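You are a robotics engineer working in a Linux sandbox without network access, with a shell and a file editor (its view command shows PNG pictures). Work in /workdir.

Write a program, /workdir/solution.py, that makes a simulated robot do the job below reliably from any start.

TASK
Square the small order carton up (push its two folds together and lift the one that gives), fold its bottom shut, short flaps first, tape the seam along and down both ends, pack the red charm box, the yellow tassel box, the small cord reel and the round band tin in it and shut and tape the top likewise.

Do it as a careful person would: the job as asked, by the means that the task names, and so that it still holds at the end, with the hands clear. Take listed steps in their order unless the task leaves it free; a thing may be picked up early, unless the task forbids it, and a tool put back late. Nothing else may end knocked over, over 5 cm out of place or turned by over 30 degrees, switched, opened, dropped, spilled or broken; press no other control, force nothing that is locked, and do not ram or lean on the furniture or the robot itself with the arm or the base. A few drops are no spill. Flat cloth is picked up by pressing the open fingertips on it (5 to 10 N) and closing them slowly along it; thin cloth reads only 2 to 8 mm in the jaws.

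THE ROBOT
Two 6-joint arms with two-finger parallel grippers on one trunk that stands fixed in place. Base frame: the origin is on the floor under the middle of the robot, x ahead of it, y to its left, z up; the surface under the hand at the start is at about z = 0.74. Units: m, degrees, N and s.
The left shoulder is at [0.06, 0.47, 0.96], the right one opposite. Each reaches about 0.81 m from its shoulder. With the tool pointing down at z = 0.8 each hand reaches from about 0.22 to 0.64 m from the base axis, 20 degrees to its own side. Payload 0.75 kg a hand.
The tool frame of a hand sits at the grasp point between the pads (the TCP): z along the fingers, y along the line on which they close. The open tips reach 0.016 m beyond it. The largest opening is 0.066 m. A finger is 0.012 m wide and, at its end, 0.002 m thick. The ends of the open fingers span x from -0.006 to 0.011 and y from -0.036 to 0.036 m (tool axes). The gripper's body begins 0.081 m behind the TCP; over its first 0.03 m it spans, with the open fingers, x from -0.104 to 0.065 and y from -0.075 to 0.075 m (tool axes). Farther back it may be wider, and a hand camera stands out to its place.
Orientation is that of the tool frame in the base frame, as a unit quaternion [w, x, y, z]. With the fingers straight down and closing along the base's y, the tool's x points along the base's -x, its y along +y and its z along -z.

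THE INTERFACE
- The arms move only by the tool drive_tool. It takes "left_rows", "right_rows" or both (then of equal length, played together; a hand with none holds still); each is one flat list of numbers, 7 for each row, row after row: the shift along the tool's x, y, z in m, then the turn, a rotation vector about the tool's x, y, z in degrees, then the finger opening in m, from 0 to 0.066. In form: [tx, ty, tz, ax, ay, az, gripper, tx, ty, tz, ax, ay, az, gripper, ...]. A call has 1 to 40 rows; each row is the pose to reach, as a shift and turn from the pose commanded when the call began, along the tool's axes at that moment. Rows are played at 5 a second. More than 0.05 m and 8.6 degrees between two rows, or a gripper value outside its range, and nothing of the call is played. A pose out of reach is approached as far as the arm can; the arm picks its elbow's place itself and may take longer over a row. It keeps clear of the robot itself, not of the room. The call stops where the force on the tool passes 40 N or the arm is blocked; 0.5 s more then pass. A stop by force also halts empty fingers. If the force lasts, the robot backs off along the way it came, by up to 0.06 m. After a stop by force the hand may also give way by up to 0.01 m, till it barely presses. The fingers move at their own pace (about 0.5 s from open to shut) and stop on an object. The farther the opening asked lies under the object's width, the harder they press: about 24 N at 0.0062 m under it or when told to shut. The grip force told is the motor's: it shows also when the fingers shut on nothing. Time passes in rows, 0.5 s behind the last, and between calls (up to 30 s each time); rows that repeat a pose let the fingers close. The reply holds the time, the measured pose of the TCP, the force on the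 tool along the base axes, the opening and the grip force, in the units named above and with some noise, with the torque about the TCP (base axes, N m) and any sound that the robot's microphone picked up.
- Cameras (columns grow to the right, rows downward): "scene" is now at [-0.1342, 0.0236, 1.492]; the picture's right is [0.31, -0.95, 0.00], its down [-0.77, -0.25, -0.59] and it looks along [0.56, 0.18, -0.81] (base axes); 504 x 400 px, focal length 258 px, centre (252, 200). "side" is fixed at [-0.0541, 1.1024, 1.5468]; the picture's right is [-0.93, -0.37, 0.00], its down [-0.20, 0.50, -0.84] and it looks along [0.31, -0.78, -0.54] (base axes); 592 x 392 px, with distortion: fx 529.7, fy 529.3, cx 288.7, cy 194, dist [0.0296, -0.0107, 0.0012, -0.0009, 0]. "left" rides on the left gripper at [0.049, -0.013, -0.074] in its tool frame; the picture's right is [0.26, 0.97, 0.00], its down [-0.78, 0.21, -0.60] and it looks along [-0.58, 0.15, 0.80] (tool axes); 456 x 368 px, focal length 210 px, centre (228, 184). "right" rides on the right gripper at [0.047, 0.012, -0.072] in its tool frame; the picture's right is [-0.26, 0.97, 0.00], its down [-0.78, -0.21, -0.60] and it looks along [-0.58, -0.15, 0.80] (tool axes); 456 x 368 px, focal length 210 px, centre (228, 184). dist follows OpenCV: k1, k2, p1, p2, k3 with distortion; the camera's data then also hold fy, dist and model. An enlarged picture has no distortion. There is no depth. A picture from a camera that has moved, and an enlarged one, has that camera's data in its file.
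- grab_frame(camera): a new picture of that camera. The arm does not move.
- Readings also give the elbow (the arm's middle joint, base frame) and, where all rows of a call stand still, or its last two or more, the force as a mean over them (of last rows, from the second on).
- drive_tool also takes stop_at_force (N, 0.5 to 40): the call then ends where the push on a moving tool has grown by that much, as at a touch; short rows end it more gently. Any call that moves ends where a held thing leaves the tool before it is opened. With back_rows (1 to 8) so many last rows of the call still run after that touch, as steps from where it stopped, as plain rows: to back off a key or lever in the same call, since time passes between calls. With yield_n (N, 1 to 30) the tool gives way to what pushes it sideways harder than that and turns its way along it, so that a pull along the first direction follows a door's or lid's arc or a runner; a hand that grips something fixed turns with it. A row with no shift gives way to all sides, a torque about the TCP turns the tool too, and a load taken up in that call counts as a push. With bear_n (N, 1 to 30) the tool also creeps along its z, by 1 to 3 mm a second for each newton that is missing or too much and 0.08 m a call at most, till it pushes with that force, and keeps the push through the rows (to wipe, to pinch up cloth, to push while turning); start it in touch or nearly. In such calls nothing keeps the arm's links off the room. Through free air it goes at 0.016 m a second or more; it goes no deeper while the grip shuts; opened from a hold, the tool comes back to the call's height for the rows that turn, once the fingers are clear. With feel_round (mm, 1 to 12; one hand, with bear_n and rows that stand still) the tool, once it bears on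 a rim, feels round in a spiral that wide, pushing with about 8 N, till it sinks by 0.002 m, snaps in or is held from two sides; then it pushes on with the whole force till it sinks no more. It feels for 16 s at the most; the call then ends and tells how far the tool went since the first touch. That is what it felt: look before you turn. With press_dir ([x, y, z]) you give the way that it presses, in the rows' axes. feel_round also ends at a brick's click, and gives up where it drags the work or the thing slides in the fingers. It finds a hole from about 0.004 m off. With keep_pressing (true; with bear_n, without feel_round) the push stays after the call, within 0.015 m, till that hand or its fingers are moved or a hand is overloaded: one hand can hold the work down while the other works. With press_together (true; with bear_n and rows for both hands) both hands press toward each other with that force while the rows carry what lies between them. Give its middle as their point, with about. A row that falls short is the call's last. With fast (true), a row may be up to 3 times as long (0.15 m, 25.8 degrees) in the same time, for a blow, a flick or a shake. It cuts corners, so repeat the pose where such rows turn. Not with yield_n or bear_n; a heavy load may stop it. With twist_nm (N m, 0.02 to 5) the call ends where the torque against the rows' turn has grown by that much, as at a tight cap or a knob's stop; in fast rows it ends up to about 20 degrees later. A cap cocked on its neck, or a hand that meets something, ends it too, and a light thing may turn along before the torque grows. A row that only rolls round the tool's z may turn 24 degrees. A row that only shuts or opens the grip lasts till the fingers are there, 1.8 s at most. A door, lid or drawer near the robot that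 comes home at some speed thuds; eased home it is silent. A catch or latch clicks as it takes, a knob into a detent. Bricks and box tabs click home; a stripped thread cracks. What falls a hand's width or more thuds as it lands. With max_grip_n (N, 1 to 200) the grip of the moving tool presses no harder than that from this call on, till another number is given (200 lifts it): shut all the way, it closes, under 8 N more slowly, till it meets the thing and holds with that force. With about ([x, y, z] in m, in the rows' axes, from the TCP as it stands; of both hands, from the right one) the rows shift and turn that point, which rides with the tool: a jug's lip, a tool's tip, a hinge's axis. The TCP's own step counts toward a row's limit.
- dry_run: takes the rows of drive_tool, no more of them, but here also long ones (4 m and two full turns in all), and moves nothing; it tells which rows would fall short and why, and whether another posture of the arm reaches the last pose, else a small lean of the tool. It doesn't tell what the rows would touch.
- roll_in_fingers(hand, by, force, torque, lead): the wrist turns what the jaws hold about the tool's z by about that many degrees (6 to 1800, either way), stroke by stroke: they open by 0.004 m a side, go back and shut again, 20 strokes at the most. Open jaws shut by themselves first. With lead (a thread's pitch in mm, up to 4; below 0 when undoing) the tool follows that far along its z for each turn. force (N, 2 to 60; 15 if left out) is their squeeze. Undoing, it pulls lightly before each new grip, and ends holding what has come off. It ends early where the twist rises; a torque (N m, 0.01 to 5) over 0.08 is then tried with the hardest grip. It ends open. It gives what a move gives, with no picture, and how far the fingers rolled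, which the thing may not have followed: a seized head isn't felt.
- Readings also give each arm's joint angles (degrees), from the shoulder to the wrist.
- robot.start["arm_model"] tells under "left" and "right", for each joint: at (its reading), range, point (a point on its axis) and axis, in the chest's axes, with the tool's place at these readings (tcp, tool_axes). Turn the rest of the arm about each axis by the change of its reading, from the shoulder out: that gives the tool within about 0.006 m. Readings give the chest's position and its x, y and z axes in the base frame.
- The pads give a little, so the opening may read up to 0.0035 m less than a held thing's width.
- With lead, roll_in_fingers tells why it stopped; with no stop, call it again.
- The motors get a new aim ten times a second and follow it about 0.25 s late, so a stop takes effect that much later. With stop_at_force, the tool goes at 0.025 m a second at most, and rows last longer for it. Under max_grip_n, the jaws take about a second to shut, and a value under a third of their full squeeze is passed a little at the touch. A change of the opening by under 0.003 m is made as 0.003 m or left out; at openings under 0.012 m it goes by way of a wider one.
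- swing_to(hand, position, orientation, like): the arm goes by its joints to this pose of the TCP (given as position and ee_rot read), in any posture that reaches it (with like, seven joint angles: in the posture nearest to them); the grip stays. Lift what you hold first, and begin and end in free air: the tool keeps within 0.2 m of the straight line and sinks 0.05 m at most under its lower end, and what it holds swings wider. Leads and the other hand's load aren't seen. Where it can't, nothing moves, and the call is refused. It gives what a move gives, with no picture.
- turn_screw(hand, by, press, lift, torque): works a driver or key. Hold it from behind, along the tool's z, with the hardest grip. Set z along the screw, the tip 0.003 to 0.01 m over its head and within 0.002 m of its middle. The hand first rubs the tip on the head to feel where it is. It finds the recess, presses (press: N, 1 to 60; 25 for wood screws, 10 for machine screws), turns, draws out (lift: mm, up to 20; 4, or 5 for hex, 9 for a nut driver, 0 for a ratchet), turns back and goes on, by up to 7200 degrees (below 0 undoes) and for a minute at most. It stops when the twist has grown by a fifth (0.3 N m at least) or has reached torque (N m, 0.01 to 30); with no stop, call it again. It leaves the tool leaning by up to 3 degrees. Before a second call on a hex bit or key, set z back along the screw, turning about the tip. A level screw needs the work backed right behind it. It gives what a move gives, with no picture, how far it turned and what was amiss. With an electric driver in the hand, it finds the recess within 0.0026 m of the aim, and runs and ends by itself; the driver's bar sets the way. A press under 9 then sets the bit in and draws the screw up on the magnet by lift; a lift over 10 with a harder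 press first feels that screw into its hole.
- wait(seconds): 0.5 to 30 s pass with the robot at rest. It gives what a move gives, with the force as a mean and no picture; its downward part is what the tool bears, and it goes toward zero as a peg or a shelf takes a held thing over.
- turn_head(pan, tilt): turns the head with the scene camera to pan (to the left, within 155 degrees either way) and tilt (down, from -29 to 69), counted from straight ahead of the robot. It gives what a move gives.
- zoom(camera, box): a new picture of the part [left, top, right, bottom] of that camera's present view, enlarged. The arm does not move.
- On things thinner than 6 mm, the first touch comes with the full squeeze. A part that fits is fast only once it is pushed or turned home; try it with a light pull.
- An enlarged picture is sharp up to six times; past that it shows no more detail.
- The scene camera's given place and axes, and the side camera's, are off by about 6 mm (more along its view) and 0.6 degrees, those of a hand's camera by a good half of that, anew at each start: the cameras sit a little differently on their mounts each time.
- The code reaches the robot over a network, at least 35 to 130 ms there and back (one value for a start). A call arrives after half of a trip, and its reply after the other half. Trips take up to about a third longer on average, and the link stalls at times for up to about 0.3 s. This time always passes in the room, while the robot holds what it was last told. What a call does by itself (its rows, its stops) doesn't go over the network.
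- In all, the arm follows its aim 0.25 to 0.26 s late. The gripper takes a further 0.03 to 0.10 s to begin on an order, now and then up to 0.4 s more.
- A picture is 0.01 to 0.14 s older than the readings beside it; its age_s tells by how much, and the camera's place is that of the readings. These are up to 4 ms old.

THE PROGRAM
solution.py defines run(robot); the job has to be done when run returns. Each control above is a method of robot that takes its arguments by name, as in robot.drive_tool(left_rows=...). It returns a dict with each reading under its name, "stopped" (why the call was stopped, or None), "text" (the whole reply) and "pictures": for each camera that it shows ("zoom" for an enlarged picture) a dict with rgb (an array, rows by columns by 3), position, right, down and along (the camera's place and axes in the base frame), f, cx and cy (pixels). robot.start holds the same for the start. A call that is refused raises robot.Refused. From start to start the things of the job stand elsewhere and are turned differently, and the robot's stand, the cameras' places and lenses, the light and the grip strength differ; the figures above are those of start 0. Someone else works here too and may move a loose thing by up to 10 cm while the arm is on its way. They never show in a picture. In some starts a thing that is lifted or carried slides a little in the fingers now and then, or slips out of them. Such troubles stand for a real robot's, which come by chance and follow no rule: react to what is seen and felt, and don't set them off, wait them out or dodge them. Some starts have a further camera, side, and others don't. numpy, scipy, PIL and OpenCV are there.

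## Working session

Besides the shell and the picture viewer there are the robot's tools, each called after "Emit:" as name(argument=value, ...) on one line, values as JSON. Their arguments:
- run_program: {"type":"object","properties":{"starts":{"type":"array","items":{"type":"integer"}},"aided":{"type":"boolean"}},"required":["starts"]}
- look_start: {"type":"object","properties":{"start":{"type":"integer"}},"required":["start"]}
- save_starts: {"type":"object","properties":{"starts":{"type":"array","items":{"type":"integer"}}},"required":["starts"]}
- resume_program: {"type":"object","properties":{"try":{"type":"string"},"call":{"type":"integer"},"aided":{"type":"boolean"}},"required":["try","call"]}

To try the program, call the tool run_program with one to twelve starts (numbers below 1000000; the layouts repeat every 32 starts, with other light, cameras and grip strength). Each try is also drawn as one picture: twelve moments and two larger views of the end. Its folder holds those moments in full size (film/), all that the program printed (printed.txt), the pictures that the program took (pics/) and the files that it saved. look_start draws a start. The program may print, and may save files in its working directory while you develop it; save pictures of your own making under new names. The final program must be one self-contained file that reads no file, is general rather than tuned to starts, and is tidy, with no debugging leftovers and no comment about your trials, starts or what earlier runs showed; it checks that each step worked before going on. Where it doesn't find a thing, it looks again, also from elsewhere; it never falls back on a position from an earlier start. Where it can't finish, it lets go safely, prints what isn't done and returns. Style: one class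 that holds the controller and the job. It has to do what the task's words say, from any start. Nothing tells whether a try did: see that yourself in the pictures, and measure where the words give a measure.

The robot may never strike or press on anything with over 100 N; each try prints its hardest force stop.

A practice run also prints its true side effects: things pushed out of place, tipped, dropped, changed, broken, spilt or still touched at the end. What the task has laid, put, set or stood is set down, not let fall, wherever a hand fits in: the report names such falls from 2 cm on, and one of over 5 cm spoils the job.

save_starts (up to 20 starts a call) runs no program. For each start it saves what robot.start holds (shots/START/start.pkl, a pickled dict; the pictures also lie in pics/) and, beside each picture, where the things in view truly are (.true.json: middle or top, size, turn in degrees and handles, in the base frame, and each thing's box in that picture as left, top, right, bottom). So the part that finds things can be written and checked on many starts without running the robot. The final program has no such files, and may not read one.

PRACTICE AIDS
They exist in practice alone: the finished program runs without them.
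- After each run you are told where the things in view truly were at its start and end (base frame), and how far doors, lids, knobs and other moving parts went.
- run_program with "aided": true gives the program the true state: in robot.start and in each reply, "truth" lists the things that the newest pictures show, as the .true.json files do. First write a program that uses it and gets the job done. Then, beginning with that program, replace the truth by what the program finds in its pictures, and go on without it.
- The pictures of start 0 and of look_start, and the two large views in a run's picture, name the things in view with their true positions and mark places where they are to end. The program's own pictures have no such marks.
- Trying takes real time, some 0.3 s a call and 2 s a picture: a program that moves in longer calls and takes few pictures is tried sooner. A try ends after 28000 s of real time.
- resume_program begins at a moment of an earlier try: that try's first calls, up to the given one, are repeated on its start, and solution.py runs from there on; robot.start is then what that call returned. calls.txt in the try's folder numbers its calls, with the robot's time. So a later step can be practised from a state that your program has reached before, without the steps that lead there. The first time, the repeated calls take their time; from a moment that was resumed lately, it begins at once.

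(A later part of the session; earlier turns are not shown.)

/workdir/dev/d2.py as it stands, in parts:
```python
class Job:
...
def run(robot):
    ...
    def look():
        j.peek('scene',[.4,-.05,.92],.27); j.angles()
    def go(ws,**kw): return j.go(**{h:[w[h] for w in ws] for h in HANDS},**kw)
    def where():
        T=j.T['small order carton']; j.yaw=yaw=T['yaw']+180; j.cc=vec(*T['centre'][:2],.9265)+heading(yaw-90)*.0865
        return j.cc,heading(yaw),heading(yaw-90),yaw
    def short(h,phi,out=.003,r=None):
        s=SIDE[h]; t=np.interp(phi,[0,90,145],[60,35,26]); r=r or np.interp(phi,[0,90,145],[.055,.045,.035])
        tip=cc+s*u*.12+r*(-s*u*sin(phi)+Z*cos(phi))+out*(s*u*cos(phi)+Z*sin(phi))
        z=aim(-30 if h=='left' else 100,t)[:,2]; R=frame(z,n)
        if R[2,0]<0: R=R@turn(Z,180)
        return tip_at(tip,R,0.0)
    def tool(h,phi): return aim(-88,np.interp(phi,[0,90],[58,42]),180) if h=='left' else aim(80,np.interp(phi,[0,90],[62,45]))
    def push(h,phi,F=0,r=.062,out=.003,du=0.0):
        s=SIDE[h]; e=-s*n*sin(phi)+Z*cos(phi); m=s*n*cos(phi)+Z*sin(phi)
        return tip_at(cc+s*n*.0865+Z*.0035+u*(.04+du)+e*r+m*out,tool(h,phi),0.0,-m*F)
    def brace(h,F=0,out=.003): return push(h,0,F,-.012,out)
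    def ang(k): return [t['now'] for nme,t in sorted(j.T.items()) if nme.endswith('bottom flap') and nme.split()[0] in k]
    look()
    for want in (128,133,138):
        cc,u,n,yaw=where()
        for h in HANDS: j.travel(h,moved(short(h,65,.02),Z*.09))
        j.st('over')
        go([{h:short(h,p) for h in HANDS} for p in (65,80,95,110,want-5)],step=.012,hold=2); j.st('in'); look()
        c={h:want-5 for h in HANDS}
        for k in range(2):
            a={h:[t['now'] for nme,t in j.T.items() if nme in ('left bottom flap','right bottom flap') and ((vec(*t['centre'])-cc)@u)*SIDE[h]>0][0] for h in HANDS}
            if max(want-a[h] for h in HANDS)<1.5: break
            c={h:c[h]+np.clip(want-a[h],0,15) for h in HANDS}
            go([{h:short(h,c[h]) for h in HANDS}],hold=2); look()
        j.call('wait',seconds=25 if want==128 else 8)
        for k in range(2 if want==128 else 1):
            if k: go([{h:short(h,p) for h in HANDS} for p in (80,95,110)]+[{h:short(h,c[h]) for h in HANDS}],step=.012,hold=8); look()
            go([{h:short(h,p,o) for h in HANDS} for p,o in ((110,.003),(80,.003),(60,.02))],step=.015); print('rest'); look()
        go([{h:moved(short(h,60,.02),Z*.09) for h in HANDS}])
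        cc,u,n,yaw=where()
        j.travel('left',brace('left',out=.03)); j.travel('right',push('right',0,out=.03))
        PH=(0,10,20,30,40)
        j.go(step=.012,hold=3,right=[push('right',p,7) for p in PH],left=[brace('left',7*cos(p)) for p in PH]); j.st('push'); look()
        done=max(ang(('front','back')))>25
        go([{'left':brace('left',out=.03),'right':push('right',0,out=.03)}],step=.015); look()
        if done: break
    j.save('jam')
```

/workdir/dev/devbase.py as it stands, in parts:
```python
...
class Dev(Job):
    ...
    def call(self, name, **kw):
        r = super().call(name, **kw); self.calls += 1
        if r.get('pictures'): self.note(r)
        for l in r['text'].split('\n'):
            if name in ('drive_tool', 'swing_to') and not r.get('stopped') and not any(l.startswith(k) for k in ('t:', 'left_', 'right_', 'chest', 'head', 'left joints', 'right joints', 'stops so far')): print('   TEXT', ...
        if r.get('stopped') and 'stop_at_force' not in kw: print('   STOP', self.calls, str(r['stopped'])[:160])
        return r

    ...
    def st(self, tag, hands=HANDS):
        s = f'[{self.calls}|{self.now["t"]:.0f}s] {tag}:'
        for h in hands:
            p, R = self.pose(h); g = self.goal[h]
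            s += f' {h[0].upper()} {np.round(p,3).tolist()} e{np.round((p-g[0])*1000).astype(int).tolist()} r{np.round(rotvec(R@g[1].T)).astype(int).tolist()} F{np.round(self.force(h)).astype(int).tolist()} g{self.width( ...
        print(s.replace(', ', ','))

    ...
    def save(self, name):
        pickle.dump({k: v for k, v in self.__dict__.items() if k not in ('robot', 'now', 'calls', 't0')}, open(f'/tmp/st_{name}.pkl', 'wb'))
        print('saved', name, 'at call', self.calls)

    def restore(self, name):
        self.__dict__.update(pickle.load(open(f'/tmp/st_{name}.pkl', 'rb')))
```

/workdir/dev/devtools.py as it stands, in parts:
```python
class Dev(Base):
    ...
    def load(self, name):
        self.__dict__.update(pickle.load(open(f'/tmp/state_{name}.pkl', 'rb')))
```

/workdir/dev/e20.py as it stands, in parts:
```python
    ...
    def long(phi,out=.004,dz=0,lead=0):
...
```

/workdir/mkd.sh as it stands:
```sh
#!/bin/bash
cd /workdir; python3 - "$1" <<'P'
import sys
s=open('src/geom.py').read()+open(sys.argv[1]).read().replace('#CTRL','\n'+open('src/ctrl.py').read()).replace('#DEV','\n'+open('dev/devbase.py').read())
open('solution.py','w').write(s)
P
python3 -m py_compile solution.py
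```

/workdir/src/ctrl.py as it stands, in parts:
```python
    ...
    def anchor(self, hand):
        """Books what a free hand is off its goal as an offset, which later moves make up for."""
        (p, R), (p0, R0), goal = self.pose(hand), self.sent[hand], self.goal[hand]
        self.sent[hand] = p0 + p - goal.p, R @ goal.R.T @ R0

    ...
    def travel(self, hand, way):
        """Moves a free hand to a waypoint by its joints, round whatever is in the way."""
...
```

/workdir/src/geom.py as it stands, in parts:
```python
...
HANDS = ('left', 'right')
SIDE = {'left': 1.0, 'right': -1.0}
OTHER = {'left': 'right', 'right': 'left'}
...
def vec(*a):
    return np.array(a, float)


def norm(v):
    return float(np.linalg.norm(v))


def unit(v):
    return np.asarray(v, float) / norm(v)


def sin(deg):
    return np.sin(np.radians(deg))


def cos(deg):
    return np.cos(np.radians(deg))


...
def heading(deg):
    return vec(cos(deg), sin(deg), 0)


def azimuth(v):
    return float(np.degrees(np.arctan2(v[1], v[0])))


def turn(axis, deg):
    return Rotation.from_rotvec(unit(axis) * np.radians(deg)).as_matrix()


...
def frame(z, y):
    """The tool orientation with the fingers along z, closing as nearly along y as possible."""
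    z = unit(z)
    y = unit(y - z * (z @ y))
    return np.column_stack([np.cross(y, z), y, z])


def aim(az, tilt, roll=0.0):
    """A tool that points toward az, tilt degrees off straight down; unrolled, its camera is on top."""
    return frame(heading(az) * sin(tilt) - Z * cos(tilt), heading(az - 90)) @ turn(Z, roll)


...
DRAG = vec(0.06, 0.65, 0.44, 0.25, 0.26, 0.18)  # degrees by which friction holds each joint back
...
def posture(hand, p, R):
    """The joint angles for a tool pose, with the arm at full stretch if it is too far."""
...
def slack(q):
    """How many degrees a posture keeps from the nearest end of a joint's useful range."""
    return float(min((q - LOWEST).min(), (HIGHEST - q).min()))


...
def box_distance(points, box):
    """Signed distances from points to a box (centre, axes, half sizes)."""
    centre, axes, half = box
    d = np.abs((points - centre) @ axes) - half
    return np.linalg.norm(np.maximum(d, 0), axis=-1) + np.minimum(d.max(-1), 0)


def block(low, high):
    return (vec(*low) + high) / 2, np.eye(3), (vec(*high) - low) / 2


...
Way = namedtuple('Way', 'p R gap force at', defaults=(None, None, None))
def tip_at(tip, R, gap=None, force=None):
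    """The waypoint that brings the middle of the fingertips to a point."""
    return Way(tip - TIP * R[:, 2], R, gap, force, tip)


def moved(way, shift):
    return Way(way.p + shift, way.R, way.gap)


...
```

View /workdir/view/a.png

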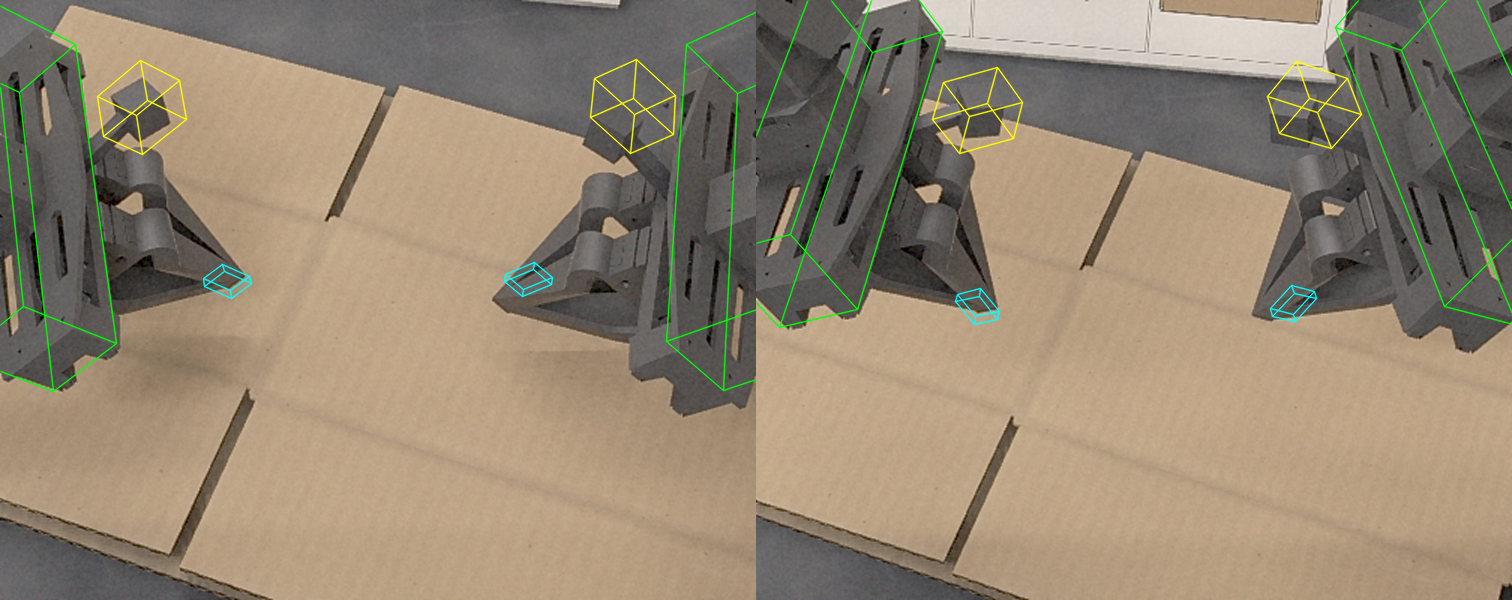

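```bash
cd /workdir
cat > tools/chk.py <<'E'
"""offline clearance checker: exec after geom.py"""
import itertools
np.set_printoptions(precision=0,suppress=True,linewidth=220)
def _box(lo,hi,d=.008):
    g=np.array(list(itertools.product(*[np.linspace(a,b,max(2,int((b-a)/d)+1)) for a,b in zip(lo,hi)])))
    return g[(np.isclose(g,lo)|np.isclose(g,hi)).any(1)]
def parts(h,gap):
    y=-SIDE[h]*.013
    fin=[(x,s*(gap/2+yy),z) for s in (-1,1) for z in np.arange(-.08,-.012,.008) for x in (-.006-(.016-z)*.2,0,.006+(.016-z)*.1) for yy in (0,.002+(.016-z)*.3)]
    return dict(rail=_box((-.018,-.075,-.125),(.018,.075,-.081)),d405=_box((-.104,-.022,-.13),(-.06,.022,-.085)),stalk=_box((-.06,-.015,-.135),(-.018,.015,-.105)),
                cam=_box((.038,y-.01,-.09),(.062,y+.01,-.068)),body=_box((-.028,-.035,-.21),(.028,.035,-.125)),fing=np.array(fin))
def plates(cc,yaw,short=(0,0),long=(0,0)):
    u,n=heading(yaw),heading(yaw-90); P={}
    for s,a,b in ((1,short[0],long[0]),(-1,short[1],long[1])):
        P['endw%+d'%s]=(cc+s*u*.12-Z*.05,np.column_stack([u,n,Z]),vec(.002,.085,.05))
        P['sidew%+d'%s]=(cc+s*n*.085-Z*.05,np.column_stack([u,n,Z]),vec(.12,.002,.05))
        e=-s*u*sin(a)+Z*cos(a); P['short%+d'%s]=(cc+s*u*.12+e*.043,np.column_stack([e,n,np.cross(e,n)]),vec(.043,.082,.002))
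        e=-s*n*sin(b)+Z*cos(b); P['long%+d'%s]=(cc+s*n*.0865+Z*.0035+e*.043,np.column_stack([e,u,np.cross(e,u)]),vec(.043,.12,.002))
    P['table']=block((.1,-1,0),(1,1,.74)); P['plat']=block((-.4,-1,0),(.18,1,.83))
    return P
def cloud(h,w): return {k:w.p+v@w.R.T for k,v in parts(h,w.gap or 0).items()}
def report(tag,h,w,P,other=None):
    q=posture(h,w.p,w.R); C=cloud(h,w); o=[]
    for k,v in C.items():
        d={m:box_distance(v,b).min() for m,b in P.items()}
        if other is not None: d['hand']=np.linalg.norm(v[::3,None]-np.vstack(list(cloud(OTHER[h],other).values()))[None,::3],axis=-1).min()
        m=min(d,key=d.get)
        if d[m]<(.006 if k=='fing' else .025): o.append(f'{k}-{m} {d[m]*1000:.0f}')
    print(tag,h[0],q,'slack %.0f'%slack(q),'xmax %.2f'%max(v[:,0].max() for v in C.values()),', '.join(o))
E
cat > /tmp/k5.py <<'E'
exec(open('/workdir/src/geom.py').read()); exec(open('/workdir/tools/chk.py').read())
def straddle(h,cc,yaw,t,gap,out,dz,roll,lag=0):
    s=SIDE[h]; u=heading(yaw); R=aim(yaw+(180+lag if s>0 else -lag),t,roll)
    k=R[:,1]*np.sign(R[2,1])
    outer=cc+s*u*(.122+out)+Z*dz; inner=outer+k*gap; d=inner-cc
    return tip_at(outer+k*gap/2,R,gap),np.degrees(np.arctan2(.12-s*d@u+.002,d[2]))
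for cc,yaw in ((vec(.385,-.05,.9265),135),(vec(.41,-.05,.84),135)):
  for h,rolls,lag in (('left',(90,-90),8),('right',(90,-90),8)):
    for roll in rolls:
      for t,gap,out,dz in ((55,.066,.04,-.012),(55,.066,.002,-.012),(35,.066,.004,-.04),(28,.03,.002,-.05)):
        w,phi=straddle(h,cc,yaw,t,gap,out,dz,roll,lag)
        report(f'z{cc[2]} roll{roll} phi{phi:.0f}',h,w,plates(cc,yaw,(max(0,phi),)*2))
# taping reach
GRIP=vec(-.1866,.0353,-.008); RG=frame(vec(sin(50),0,-cos(50)),-Y)
def gunR(t, lean):
    u=-(Z*cos(lean)+t*sin(lean)); w=np.cross(Z,t); return np.column_stack([u,np.cross(w,u),w])
for cc in (vec(.385,-.05,.929),vec(.385,-.05,.8425),vec(.42,-.05,.929)):
  for yaw in (125,135,145):
    u=heading(yaw); o=[]
    for uu,z,l in ((-.134,-.06,-5),(-.13,.045,3),(0,.012,5),(.11,.012,20),(.145,.012,58),(.134,-.06,60),(.22,-.06,50)):
        G=gunR(u,l); o.append(posture('right',cc+u*uu+Z*z+G@GRIP,G@RG))
    print(cc*1000,yaw,[int(slack(q)) for q in o],o[0],o[3],o[5])
E
python3 /tmp/k5.py
```

```text
z0.9265 roll90 phi-3 l [-75.   5. 123.  85.  30. 162.] slack 10 xmax 0.29 
z0.9265 roll90 phi40 l [-72.  11. 116.  83.  28. 167.] slack 5 xmax 0.32 
z0.9265 roll90 phi92 l [ -67.   17.  103.   31.   33. -142.] slack 21 xmax 0.35 cam-long-1 23
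z0.9265 roll90 phi146 l [ -66.   19.  101.   22.   37. -134.] slack 25 xmax 0.35 cam-long-1 22, fing-short+1 -2
z0.9265 roll-90 phi-3 l [-75.   5. 123.  85.  30. -18.] slack 18 xmax 0.29 
z0.9265 roll-90 phi40 l [-72.  11. 116.  83.  28. -13.] slack 16 xmax 0.32 
z0.9265 roll-90 phi92 l [-67.  17. 103.  31.  33.  38.] slack 21 xmax 0.34 d405-long-1 7
z0.9265 roll-90 phi146 l [-66.  19. 101.  22.  37.  46.] slack 25 xmax 0.34 d405-long-1 7, fing-short+1 -1
z0.9265 roll90 phi-3 r [ 19.  50.  49.  52. 100. 162.] slack 10 xmax 0.63 
z0.9265 roll90 phi40 r [ 22.  45.  57.  53.  95. 161.] slack 11 xmax 0.61 
z0.9265 roll90 phi92 r [ 28.  41.  61.  35.  85. 166.] slack 6 xmax 0.58 d405-long-1 7
z0.9265 roll90 phi146 r [ 29.  41.  62.  28.  81. 167.] slack 5 xmax 0.57 d405-long-1 7, fing-short-1 -1
z0.9265 roll-90 phi-3 r [ 19.  50.  49.  52. 100. -18.] slack 18 xmax 0.65 
z0.9265 roll-90 phi40 r [ 22.  45.  57.  53.  95. -19.] slack 23 xmax 0.62 
z0.9265 roll-90 phi92 r [ 28.  41.  61.  35.  85. -14.] slack 27 xmax 0.60 cam-long-1 23
z0.9265 roll-90 phi146 r [ 29.  41.  62.  28.  81. -13.] slack 27 xmax 0.60 cam-long-1 22, fing-short-1 -2
z0.84 roll90 phi-3 l [-71.  19. 125. 116.  30. 129.] slack 18 xmax 0.32 
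z0.84 roll90 phi40 l [-68.  23. 117. 113.  27. 135.] slack 15 xmax 0.34 
z0.84 roll90 phi92 l [ -64.   28.  104.   44.   22. -155.] slack 10 xmax 0.37 cam-long-1 23
z0.84 roll90 phi146 l [ -63.   30.  102.   29.   25. -140.] slack 13 xmax 0.37 cam-long-1 22, fing-short+1 -2
z0.84 roll-90 phi-3 l [-71.  19. 125. 116.  30. -51.] slack 18 xmax 0.32 
z0.84 roll-90 phi40 l [-68.  23. 117. 113.  27. -45.] slack 15 xmax 0.34 
z0.84 roll-90 phi92 l [-64.  28. 104.  44.  22.  25.] slack 10 xmax 0.36 d405-long-1 7
z0.84 roll-90 phi146 l [-63.  30. 102.  29.  25.  40.] slack 13 xmax 0.36 d405-long-1 7, fing-short+1 -1
z0.84 roll90 phi-3 r [ 18.  63.  39.  51.  98. 159.] slack 5 xmax 0.66 
z0.84 roll90 phi40 r [ 21.  58.  50.  52.  92. 157.] slack 10 xmax 0.63 
z0.84 roll90 phi92 r [ 27.  53.  56.  35.  80. 161.] slack 11 xmax 0.60 d405-long-1 7
z0.84 roll90 phi146 r [ 28.  53.  58.  29.  76. 162.] slack 10 xmax 0.59 d405-long-1 7, fing-short-1 -1
z0.84 roll-90 phi-3 r [ 18.  63.  39.  51.  98. -21.] slack 5 xmax 0.68 
z0.84 roll-90 phi40 r [ 21.  58.  50.  52.  92. -23.] slack 10 xmax 0.65 
z0.84 roll-90 phi92 r [ 27.  53.  56.  35.  80. -19.] slack 15 xmax 0.63 cam-long-1 23
z0.84 roll-90 phi146 r [ 28.  53.  58.  29.  76. -18.] slack 15 xmax 0.63 cam-long-1 22, fing-short-1 -2
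[385. -50. 929.] 125 [29, 43, 42, -16, -16, -16, -16] [ 29.   6.  93.  12.  42. -10.] [ 77.  48.  12. -39.  96.  22.] [ 91.  70.  12. -69. 104.  16.]
[385. -50. 929.] 135 [35, 34, 44, 20, -16, -16, -16] [ 27.  14.  83.  21.  48. -25.] [ 78.  28.  48. -35.  78.  25.] [ 95.  69.  12. -68.  99.  13.]
[385. -50. 929.] 145 [42, 23, 44, 36, 3, 19, -16] [ 26.  22.  70.  26.  56. -36.] [ 77.  17.  64. -32.  67.  19.] [ 98.  49.  49. -68.  86.  28.]
[385. -50. 842.] 125 [14, 33, 34, 23, -16, -16, -16] [ 29.  11. 104.  17.  27. -17.] [ 77.  35.  52. -40.  75.  39.] [ 91.  77.  12. -67. 101.  23.]
[385. -50. 842.] 135 [21, 35, 30, 40, -16, -16, -16] [ 27.  18.  94.  28.  34. -35.] [ 78.  25.  68. -39.  64.  36.] [ 95.  76.  12. -68.  96.  21.]
[385. -50. 842.] 145 [30, 40, 28, 41, 18, 13, 0] [ 26.  25.  82.  33.  43. -45.] [ 77.  17.  81. -37.  54.  30.] [ 98.  55.  55. -69.  82.  38.]
[420. -50. 929.] 125 [32, 34, 36, -16, -16, -16, -16] [ 27.  12.  85.  13.  44. -13.] [ 74.  48.  12. -37.  94.  19.] [ 88.  70.  12. -69. 101.  15.]
[420. -50. 929.] 135 [39, 23, 37, 15, -16, -16, -16] [ 25.  20.  73.  21.  51. -26.] [ 74.  30.  43. -33.  77.  20.] [ 91.  69.  12. -68.  96.  12.]
[420. -50. 929.] 145 [30, 6, 36, 33, 7, 20, -16] [ 25.  29.  58.  26.  61. -35.] [ 73.  19.  61. -29.  66.  15.] [ 95.  48.  51. -68.  82.  27.]
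```

```bash
cd /workdir; python3 - <<'E'
s=open('dev/devbase.py').read()
s=s.replace("pickle.dump({k: v for k, v in self.__dict__.items() if k not in ('robot', 'now', 'calls', 't0')}, open(f'/tmp/st_{name}.pkl', 'wb'))",
"d = {k: v for k, v in self.__dict__.items() if k not in ('robot', 'now', 'calls', 't0')}; d['goal'] = {h: tuple(w) for h, w in self.goal.items()}\n        pickle.dump(d, open(f'/tmp/st_{name}.pkl', 'wb'))")
s=s.replace("open(f'/tmp/st_{name}.pkl', 'rb')))","open(f'/tmp/st_{name}.pkl', 'rb'))); self.goal = {h: Way(*w) for h, w in self.goal.items()}")
open('dev/devbase.py','w').write(s)
s=open('dev/d2.py').read()
a=s.index("    def short("); b=s.index("    def tool(")
s=s[:a]+'''    def straddle(h,t,gap,out,dz):
        s=SIDE[h]; R=aim(yaw+(180 if s>0 else -12),t,-90); k=R[:,1]*np.sign(R[2,1])
        return tip_at(cc+s*u*(.122+out)+Z*dz+k*gap/2,R,gap)
    def shorts(): return {h:[t['now'] for nme,t in j.T.items() if nme in ('left bottom flap','right bottom flap') and ((vec(*t['centre'])-cc)@u)*SIDE[h]>0][0] for h in HANDS}
'''+s[b:]
a=s.index("        for h in HANDS: j.travel(h,moved(short"); b=s.index("        cc,u,n,yaw=where()\n        j.travel('left',brace")
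s=s[:a]+'''        for h in HANDS: j.travel(h,straddle(h,48,.066,.03,.03))
        j.st('over')
        go([{h:straddle(h,*a) for h in HANDS} for a in ((48,.066,.004,-.012),(35,.066,.004,-.04),(28,.066,.003,-.05))],step=.012,hold=2); j.st('in'); look()
        g={h:.066 for h in HANDS}
        for k in range(3):
            a=shorts()
            if max(want-a[h] for h in HANDS)<1.2: break
            g={h:g[h]-(np.clip((want-a[h])*.0009,.003,.025) if want-a[h]>=1.2 else 0) for h in HANDS}
            go([{h:straddle(h,28,g[h],.003,-.05) for h in HANDS}],hold=3); print(g); look()
        j.call('wait',seconds=25 if want==128 else 8)
        go([{h:straddle(h,*a) for h in HANDS} for a in ((28,.066,.004,-.05),(35,.066,.006,-.03),(48,.066,.01,0),(48,.066,.035,.03))],step=.015); print('rest'); look()
'''+s[b:]
s=s.replace("push('right',p,7) for p in PH],left=[brace('left',7*cos(p))","push('right',p,6) for p in PH],left=[brace('left',6*cos(p))").replace("PH=(0,10,20,30,40)","PH=(0,10,20,32)").replace(">25",">20")
open('dev/d2.py','w').write(s)
E
./mkd.sh dev/d2.py
```

```text
(no output)
```

Emit:
resume_program(try="042_start0", call=58, aided=true)

```text
start 0: the program ran to its end; ended at 227 s after 37 calls; force stops 0; side effects: none; picture: runs/045_start0/film.png
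truly, at the start (base frame, m): small order carton middle [0.432, 0.135, 0.742], turned -90.0 degrees; red charm box middle [0.384, 0.394, 0.758], turned -149.0 degrees; small order carton inside top [0.387, 0.135, 0.828], turned -90.0 degrees; yellow tassel box middle [0.562, 0.394, 0.756], turned 148.0 degrees; small cord reel middle [0.285, -0.196, 0.759], turned 19.0 degrees; round band tin middle [0.524, -0.213, 0.755], turned 101.0 degrees; small order carton left bottom flap middle [0.342, 0.17, 0.749], turned to 0.0 degrees (shut 90.0, open 0.0); small order carton left wall middle [0.432, 0.17, 0.749], turned to 2.0 degrees (shut 90.0, open 0.0); small order carton front bottom flap middle [0.338, 0.135, 0.742], turned to 0.0 degrees (shut 90.0, open 0.0); small order carton back bottom flap middle [0.338, -0.035, 0.752], turned to 0.0 degrees (shut 90.0, open 0.0); small order carton left top flap middle [0.522, 0.17, 0.749], turned to 0.0 degrees (shut 90.0, open 0.0); small order carton back wall middle [0.432, -0.035, 0.752], turned to 178.0 degrees (shut 90.0, open 0.0); small order carton front top flap middle [0.526, 0.135, 0.742], turned to 0.0 degrees (shut 90.0, open 0.0); small order carton back top flap middle [0.526, -0.035, 0.752], turned to 0.0 degrees (shut 90.0, open 0.0)
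truly, at the end (base frame, m): small order carton middle [0.302, -0.184, 0.876], turned -30.0 degrees; red charm box middle [0.384, 0.394, 0.758], turned -149.0 degrees; small order carton inside top [0.345, -0.108, 0.921], turned -30.0 degrees; yellow tassel box middle [0.562, 0.394, 0.756], turned 148.0 degrees; small cord reel middle [0.282, -0.206, 0.759], turned 14.0 degrees; small order carton front bottom flap middle [0.307, -0.174, 0.969], turned to 15.2 degrees (shut 90.0, open 0.0); small order carton back wall middle [0.393, -0.035, 0.876], turned to 91.8 degrees (shut 90.0, open 0.0); small order carton back bottom flap middle [0.392, -0.036, 0.97], turned to 1.2 degrees (shut 90.0, open 0.0); small order carton left bottom flap middle [0.278, -0.071, 0.925], turned to 87.2 degrees (shut 90.0, open 0.0); small order carton back top flap middle [0.392, -0.036, 0.783], turned to 0.9 degrees (shut 90.0, open 0.0); small order carton left wall middle [0.241, -0.049, 0.876], turned to 88.2 degrees (shut 90.0, open 0.0); small order carton right bottom flap middle [0.416, -0.148, 0.929], turned to 82.8 degrees (shut 90.0, open 0.0); small order carton left top flap middle [0.241, -0.049, 0.787], turned to -0.0 degrees (shut 90.0, open 0.0); small order carton right wall middle [0.453, -0.17, 0.876], turned to 88.2 degrees (shut 90.0, open 0.0); small order carton front top flap middle [0.302, -0.183, 0.783], turned to 0.9 degrees (shut 90.0, open 0.0); small order carton right top flap middle [0.453, -0.17, 0.787], turned to -0.0 degrees (shut 90.0, open 0.0)
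truly, parts that move: small order carton left bottom flap turns from 90 (shut) to 0 (open) degrees: 0 at the start, 0 to 135.2 on the way, 87.2 at the end; small order carton left wall turns from 90 (shut) to 0 (open) degrees: 2 at the start, 2 to 89.8 on the way, 88.2 at the end; small order carton front bottom flap turns from 90 (shut) to 0 (open) degrees: 0 at the start, 0 to 35.9 on the way, 15.2 at the end; small order carton back bottom flap turns from 90 (shut) to 0 (open) degrees: 0 at the start, 0 to 2.2 on the way, 1.2 at the end; small order carton left top flap turns from 90 (shut) to 0 (open) degrees: 0 at the start, 0 to 0 on the way, -0 at the end; small order carton back wall turns from 90 (shut) to 0 (open) degrees: 178 at the start, 90.2 to 178 on the way, 91.8 at the end; small order carton front top flap turns from 90 (shut) to 0 (open) degrees: 0 at the start, -1.4 to 1.1 on the way, 0.9 at the end; small order carton back top flap turns from 90 (shut) to 0 (open) degrees: 0 at the start, 0 to 7.6 on the way, 0.9 at the end
[1,-4,2] r[0,0,-1] F[4,2,3] g65.6
     bB0 fB0.7 lB102.4 rB107 fT0.7 lT-0 rT-0 bW92.2 lW87.8 rW87.8 carton[0.322, -0.114, 0.876]y-37.0t90
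   STOP 8 stopped in row 4 (left hand): the held thing left the tool; the commanded pose is now the measured one
{'left': np.float64(0.04296000000000001), 'right': np.float64(0.0471)}
     bB0 fB0.7 lB121 rB119.8 fT0.2 lT-0 rT-0 bW92.6 lW87.4 rW87.4 carton[0.322, -0.114, 0.876]y-37.0t90
   STOP 10 stopped in row 3 (left hand): the held thing left the tool; the commanded pose is now the measured one
{'left': np.float64(0.03666000000000001), 'right': np.float64(0.03972)}
     bB0 fB0.7 lB129.9 rB128.1 fT-1.4 lT-0 rT-0 bW92.9 lW87.1 rW87.1 carton[0.323, -0.112, 0.876]y-37.0t90
rest
     bB0 fB0.7 lB84.5 rB77.5 bT2 lT-0 rT-0 bW92.2 lW87.8 rW87.8 carton[0.323, -0.113, 0.876]y-37.0t90
[17|180s] push: L [0.407,0.078,0.918] e[10,13,-8] r[1,1,2] F[7,8,-6] g0.0 R [0.308,-0.078,0.998] e[1,0,5] r[0,0,0] F[-7,-11,8] g0.0
     bB2.2 fB11.6 lB78.8 rB77.2 bT7.6 fT0.7 lT-0 bW90.2 lW89.8 rW89.8 carton[0.349, -0.118, 0.919]y-32.0t108
     bB1.4 fB1.7 lB75.8 rB77.2 bT1.2 fT0.7 lT-0 bW92 lW88 rW88 carton[0.323, -0.153, 0.893]y-32.0t96
[22|193s] over: L [0.247,-0.005,0.99] e[-1,-1,-2] r[1,0,0] F[0,0,0] g66.0 R [0.492,-0.153,0.99] e[2,1,-2] r[0,0,0] F[-3,-1,0] g65.6
[23|196s] in: L [0.282,-0.025,0.908] e[1,0,2] r[0,0,0] F[0,2,2] g66.0 R [0.461,-0.133,0.907] e[2,-2,1] r[0,0,-1] F[4,2,1] g65.6
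     bB1.2 fB1.1 lB101.8 rB107.4 bT1.2 lT-0 rT-0 bW92.1 lW87.9 rW87.9 carton[0.305, -0.179, 0.876]y-32.0t90
{'left': np.float64(0.041), 'right': np.float64(0.04296000000000001)}
     bB1.2 fB1.1 lB121.9 rB125.2 bT2.9 lT-0 rT-0 bW92.7 lW87.3 rW87.3 carton[0.303, -0.178, 0.876]y-33.0t90
   STOP 27 stopped in row 2 (right hand): the held thing left the tool; the commanded pose is now the measured one
{'left': np.float64(0.031010000000000006), 'right': np.float64(0.035940000000000014)}
     bB1.2 fB1.1 lB135.2 rB136.5 bT2.6 lT-0 rT-0 bW93.2 lW86.8 rW86.8 carton[0.302, -0.178, 0.876]y-32.0t90
rest
     bB1.2 fB1.1 lB87.3 rB87.3 bT1.6 lT-0 rT-0 bW92.3 lW87.7 rW87.7 carton[0.303, -0.178, 0.876]y-32.0t90
[34|225s] push: L [0.363,0.005,0.927] e[1,-1,0] r[0,0,0] F[2,6,1] g0.0 R [0.284,-0.144,0.992] e[2,0,-1] r[0,0,0] F[-4,-6,2] g0.0
     bB1.2 fB35.9 lB88.2 rB83.7 bT0.7 fT0.9 lT-0 bW91.7 lW88.3 rW88.3 carton[0.303, -0.183, 0.878]y-30.0t90
     bB1.2 fB15.2 lB87.2 rB82.8 bT0.9 fT0.9 lT-0 bW91.8 lW88.2 rW88.2 carton[0.302, -0.184, 0.876]y-30.0t90
saved jam at call 37
```

```bash
cd /workdir
cat > /tmp/lay.py <<'E'
import json,glob,numpy as np
exec(open('/workdir/src/geom.py').read())
for s in range(32):
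    T={}
    for f in glob.glob(f'/workdir/shots/{s}/pics/*scene.true.json'):
        for t in json.load(open(f))['things']: T[t['name'].replace('small order carton ','')]=t
    a,b=vec(*T['left wall']['centre']),vec(*T['back wall']['centre']); u=unit((a-b)*vec(1,1,0)); c=(a*.17+b*.24)/.41; yaw=azimuth(u); n=heading(yaw-90)
    o=[]
    for k in ('red charm box','yellow tassel box','small cord reel','round band tin'):
        t=T[k]; box=(vec(*t['centre']),turn(Z,t['yaw']),vec(*t['size'])/2)
        sg=1 if 'box' in k else -1
        pts=np.array([c+sg*u*.205+n*x for x in np.linspace(-.03,.03,7)]); pts[:,2]=.755
        d=box_distance(pts,box).min() if sg>0 else np.linalg.norm((pts-box[0])[:,:2],axis=1).min()-.027
        o.append('%s(%.2f,%.2f) %3.0f'%(k[:3],*t['centre'][:2],d*1000))
    print('%2d c(%.2f,%.2f) y%.0f '%(s,c[0],c[1],yaw),*o)
E
python3 /tmp/lay.py
```

```text
 0 c(0.43,0.05) y90  red(0.38,0.39) 102 yel(0.56,0.39) 148 sma(0.28,-0.20)  97 rou(0.52,-0.21)  58
 1 c(0.38,0.05) y90  red(0.34,0.33)  17 yel(0.46,0.32)  16 sma(0.29,-0.21)  56 rou(0.40,-0.23)  43
 2 c(0.46,0.07) y88  red(0.38,0.36)  40 yel(0.57,0.35)  59 sma(0.29,-0.18) 116 rou(0.53,-0.22)  69
 3 c(0.48,0.00) y90  red(0.39,0.30)  92 yel(0.58,0.34)  84 sma(0.58,-0.25)  51 rou(0.44,-0.26)  25
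 4 c(0.31,0.07) y98  red(0.31,0.37)  63 yel(0.54,0.37) 194 sma(0.36,-0.20)  42 rou(0.51,-0.18) 120
 5 c(0.43,-0.05) y90  red(0.51,0.21)  43 yel(0.43,0.36) 184 sma(0.36,-0.34)  65 rou(0.55,-0.31)  78
 6 c(0.48,-0.13) y98  red(0.37,0.22) 105 yel(0.51,0.33) 182 sma(0.32,-0.39) 135 rou(0.58,-0.36)  28
 7 c(0.41,-0.08) y106  red(0.35,0.27)  86 yel(0.56,0.22) 132 sma(0.32,-0.34) 106 rou(0.44,-0.34)  35
 8 c(0.43,-0.00) y91  red(0.37,0.32)  63 yel(0.53,0.28)  50 sma(0.64,-0.32) 180 rou(0.40,-0.29)  58
 9 c(0.38,0.05) y90  red(0.35,0.45) 144 yel(0.45,0.33)  22 sma(0.29,-0.22)  63 rou(0.41,-0.20)  21
10 c(0.41,-0.13) y95  red(0.38,0.22)  81 yel(0.55,0.15)  73 sma(0.36,-0.38)  36 rou(0.46,-0.38)  21
11 c(0.46,-0.08) y68  red(0.40,0.20)  82 yel(0.53,0.28) 110 sma(0.36,-0.31)  20 rou(0.59,-0.31) 155
12 c(0.36,0.04) y89  red(0.50,0.33)  81 yel(0.29,0.39)  85 sma(0.38,-0.19)   4 rou(0.56,-0.16) 146
13 c(0.41,0.03) y102  red(0.39,0.30)  28 yel(0.44,0.46) 195 sma(0.36,-0.32) 125 rou(0.45,-0.24)  41
14 c(0.48,0.05) y90  red(0.36,0.40) 115 yel(0.61,0.34)  67 sma(0.36,-0.20)  76 rou(0.60,-0.20)  77
15 c(0.43,-0.05) y90  red(0.32,0.25)  97 yel(0.51,0.35) 131 sma(0.34,-0.30)  49 rou(0.45,-0.33)  43
16 c(0.39,0.08) y96  red(0.33,0.38)  66 yel(0.54,0.35)  90 sma(0.29,-0.21) 101 rou(0.43,-0.17)  18
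17 c(0.39,-0.04) y69  red(0.39,0.25)  75 yel(0.50,0.26)  46 sma(0.30,-0.29)  42 rou(0.47,-0.30) 103
18 c(0.37,-0.03) y100  red(0.32,0.23)  20 yel(0.60,0.17) 167 sma(0.35,-0.27)  11 rou(0.48,-0.27)  31
19 c(0.48,0.00) y90  red(0.62,0.24)  58 yel(0.55,0.41) 143 sma(0.41,-0.28)  65 rou(0.55,-0.25)  33
20 c(0.38,0.05) y90  red(0.36,0.46) 177 yel(0.47,0.34)  61 sma(0.28,-0.22)  68 rou(0.49,-0.19)  57
21 c(0.38,0.00) y90  red(0.31,0.35) 107 yel(0.47,0.31)  75 sma(0.50,-0.25)  73 rou(0.37,-0.25)  15
22 c(0.43,-0.05) y90  red(0.33,0.29)  94 yel(0.54,0.22)  41 sma(0.33,-0.31)  64 rou(0.50,-0.31)  37
23 c(0.38,0.04) y84  red(0.33,0.39)  98 yel(0.48,0.41) 119 sma(0.48,-0.22)  78 rou(0.56,-0.17) 150
24 c(0.48,-0.15) y90  red(0.35,0.17)  94 yel(0.48,0.17)  52 sma(0.33,-0.41) 110 rou(0.59,-0.41)  63
25 c(0.42,0.04) y95  red(0.34,0.36)  91 yel(0.55,0.30)  66 sma(0.38,-0.21)  27 rou(0.50,-0.20)  21
26 c(0.45,-0.05) y91  red(0.43,0.27)  53 yel(0.56,0.28)  88 sma(0.36,-0.33)  71 rou(0.51,-0.33)  50
27 c(0.42,-0.01) y-7  red(0.32,0.33) 397 yel(0.48,0.34) 327 sma(0.28,-0.31) 275 rou(0.40,-0.33) 336
28 c(0.43,0.10) y103  red(0.35,0.40)  43 yel(0.60,0.40) 154 sma(0.35,-0.15)  82 rou(0.50,-0.17)  52
29 c(0.48,-0.05) y90  red(0.36,0.21)  51 yel(0.61,0.26) 109 sma(0.35,-0.30)  83 rou(0.51,-0.31)  31
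30 c(0.42,0.04) y112  red(0.35,0.41) 102 yel(0.61,0.36) 201 sma(0.34,-0.27) 148 rou(0.64,-0.13)  82
31 c(0.41,-0.02) y96  red(0.38,0.30)  59 yel(0.55,0.33) 127 sma(0.31,-0.31) 104 rou(0.49,-0.25)  13
```

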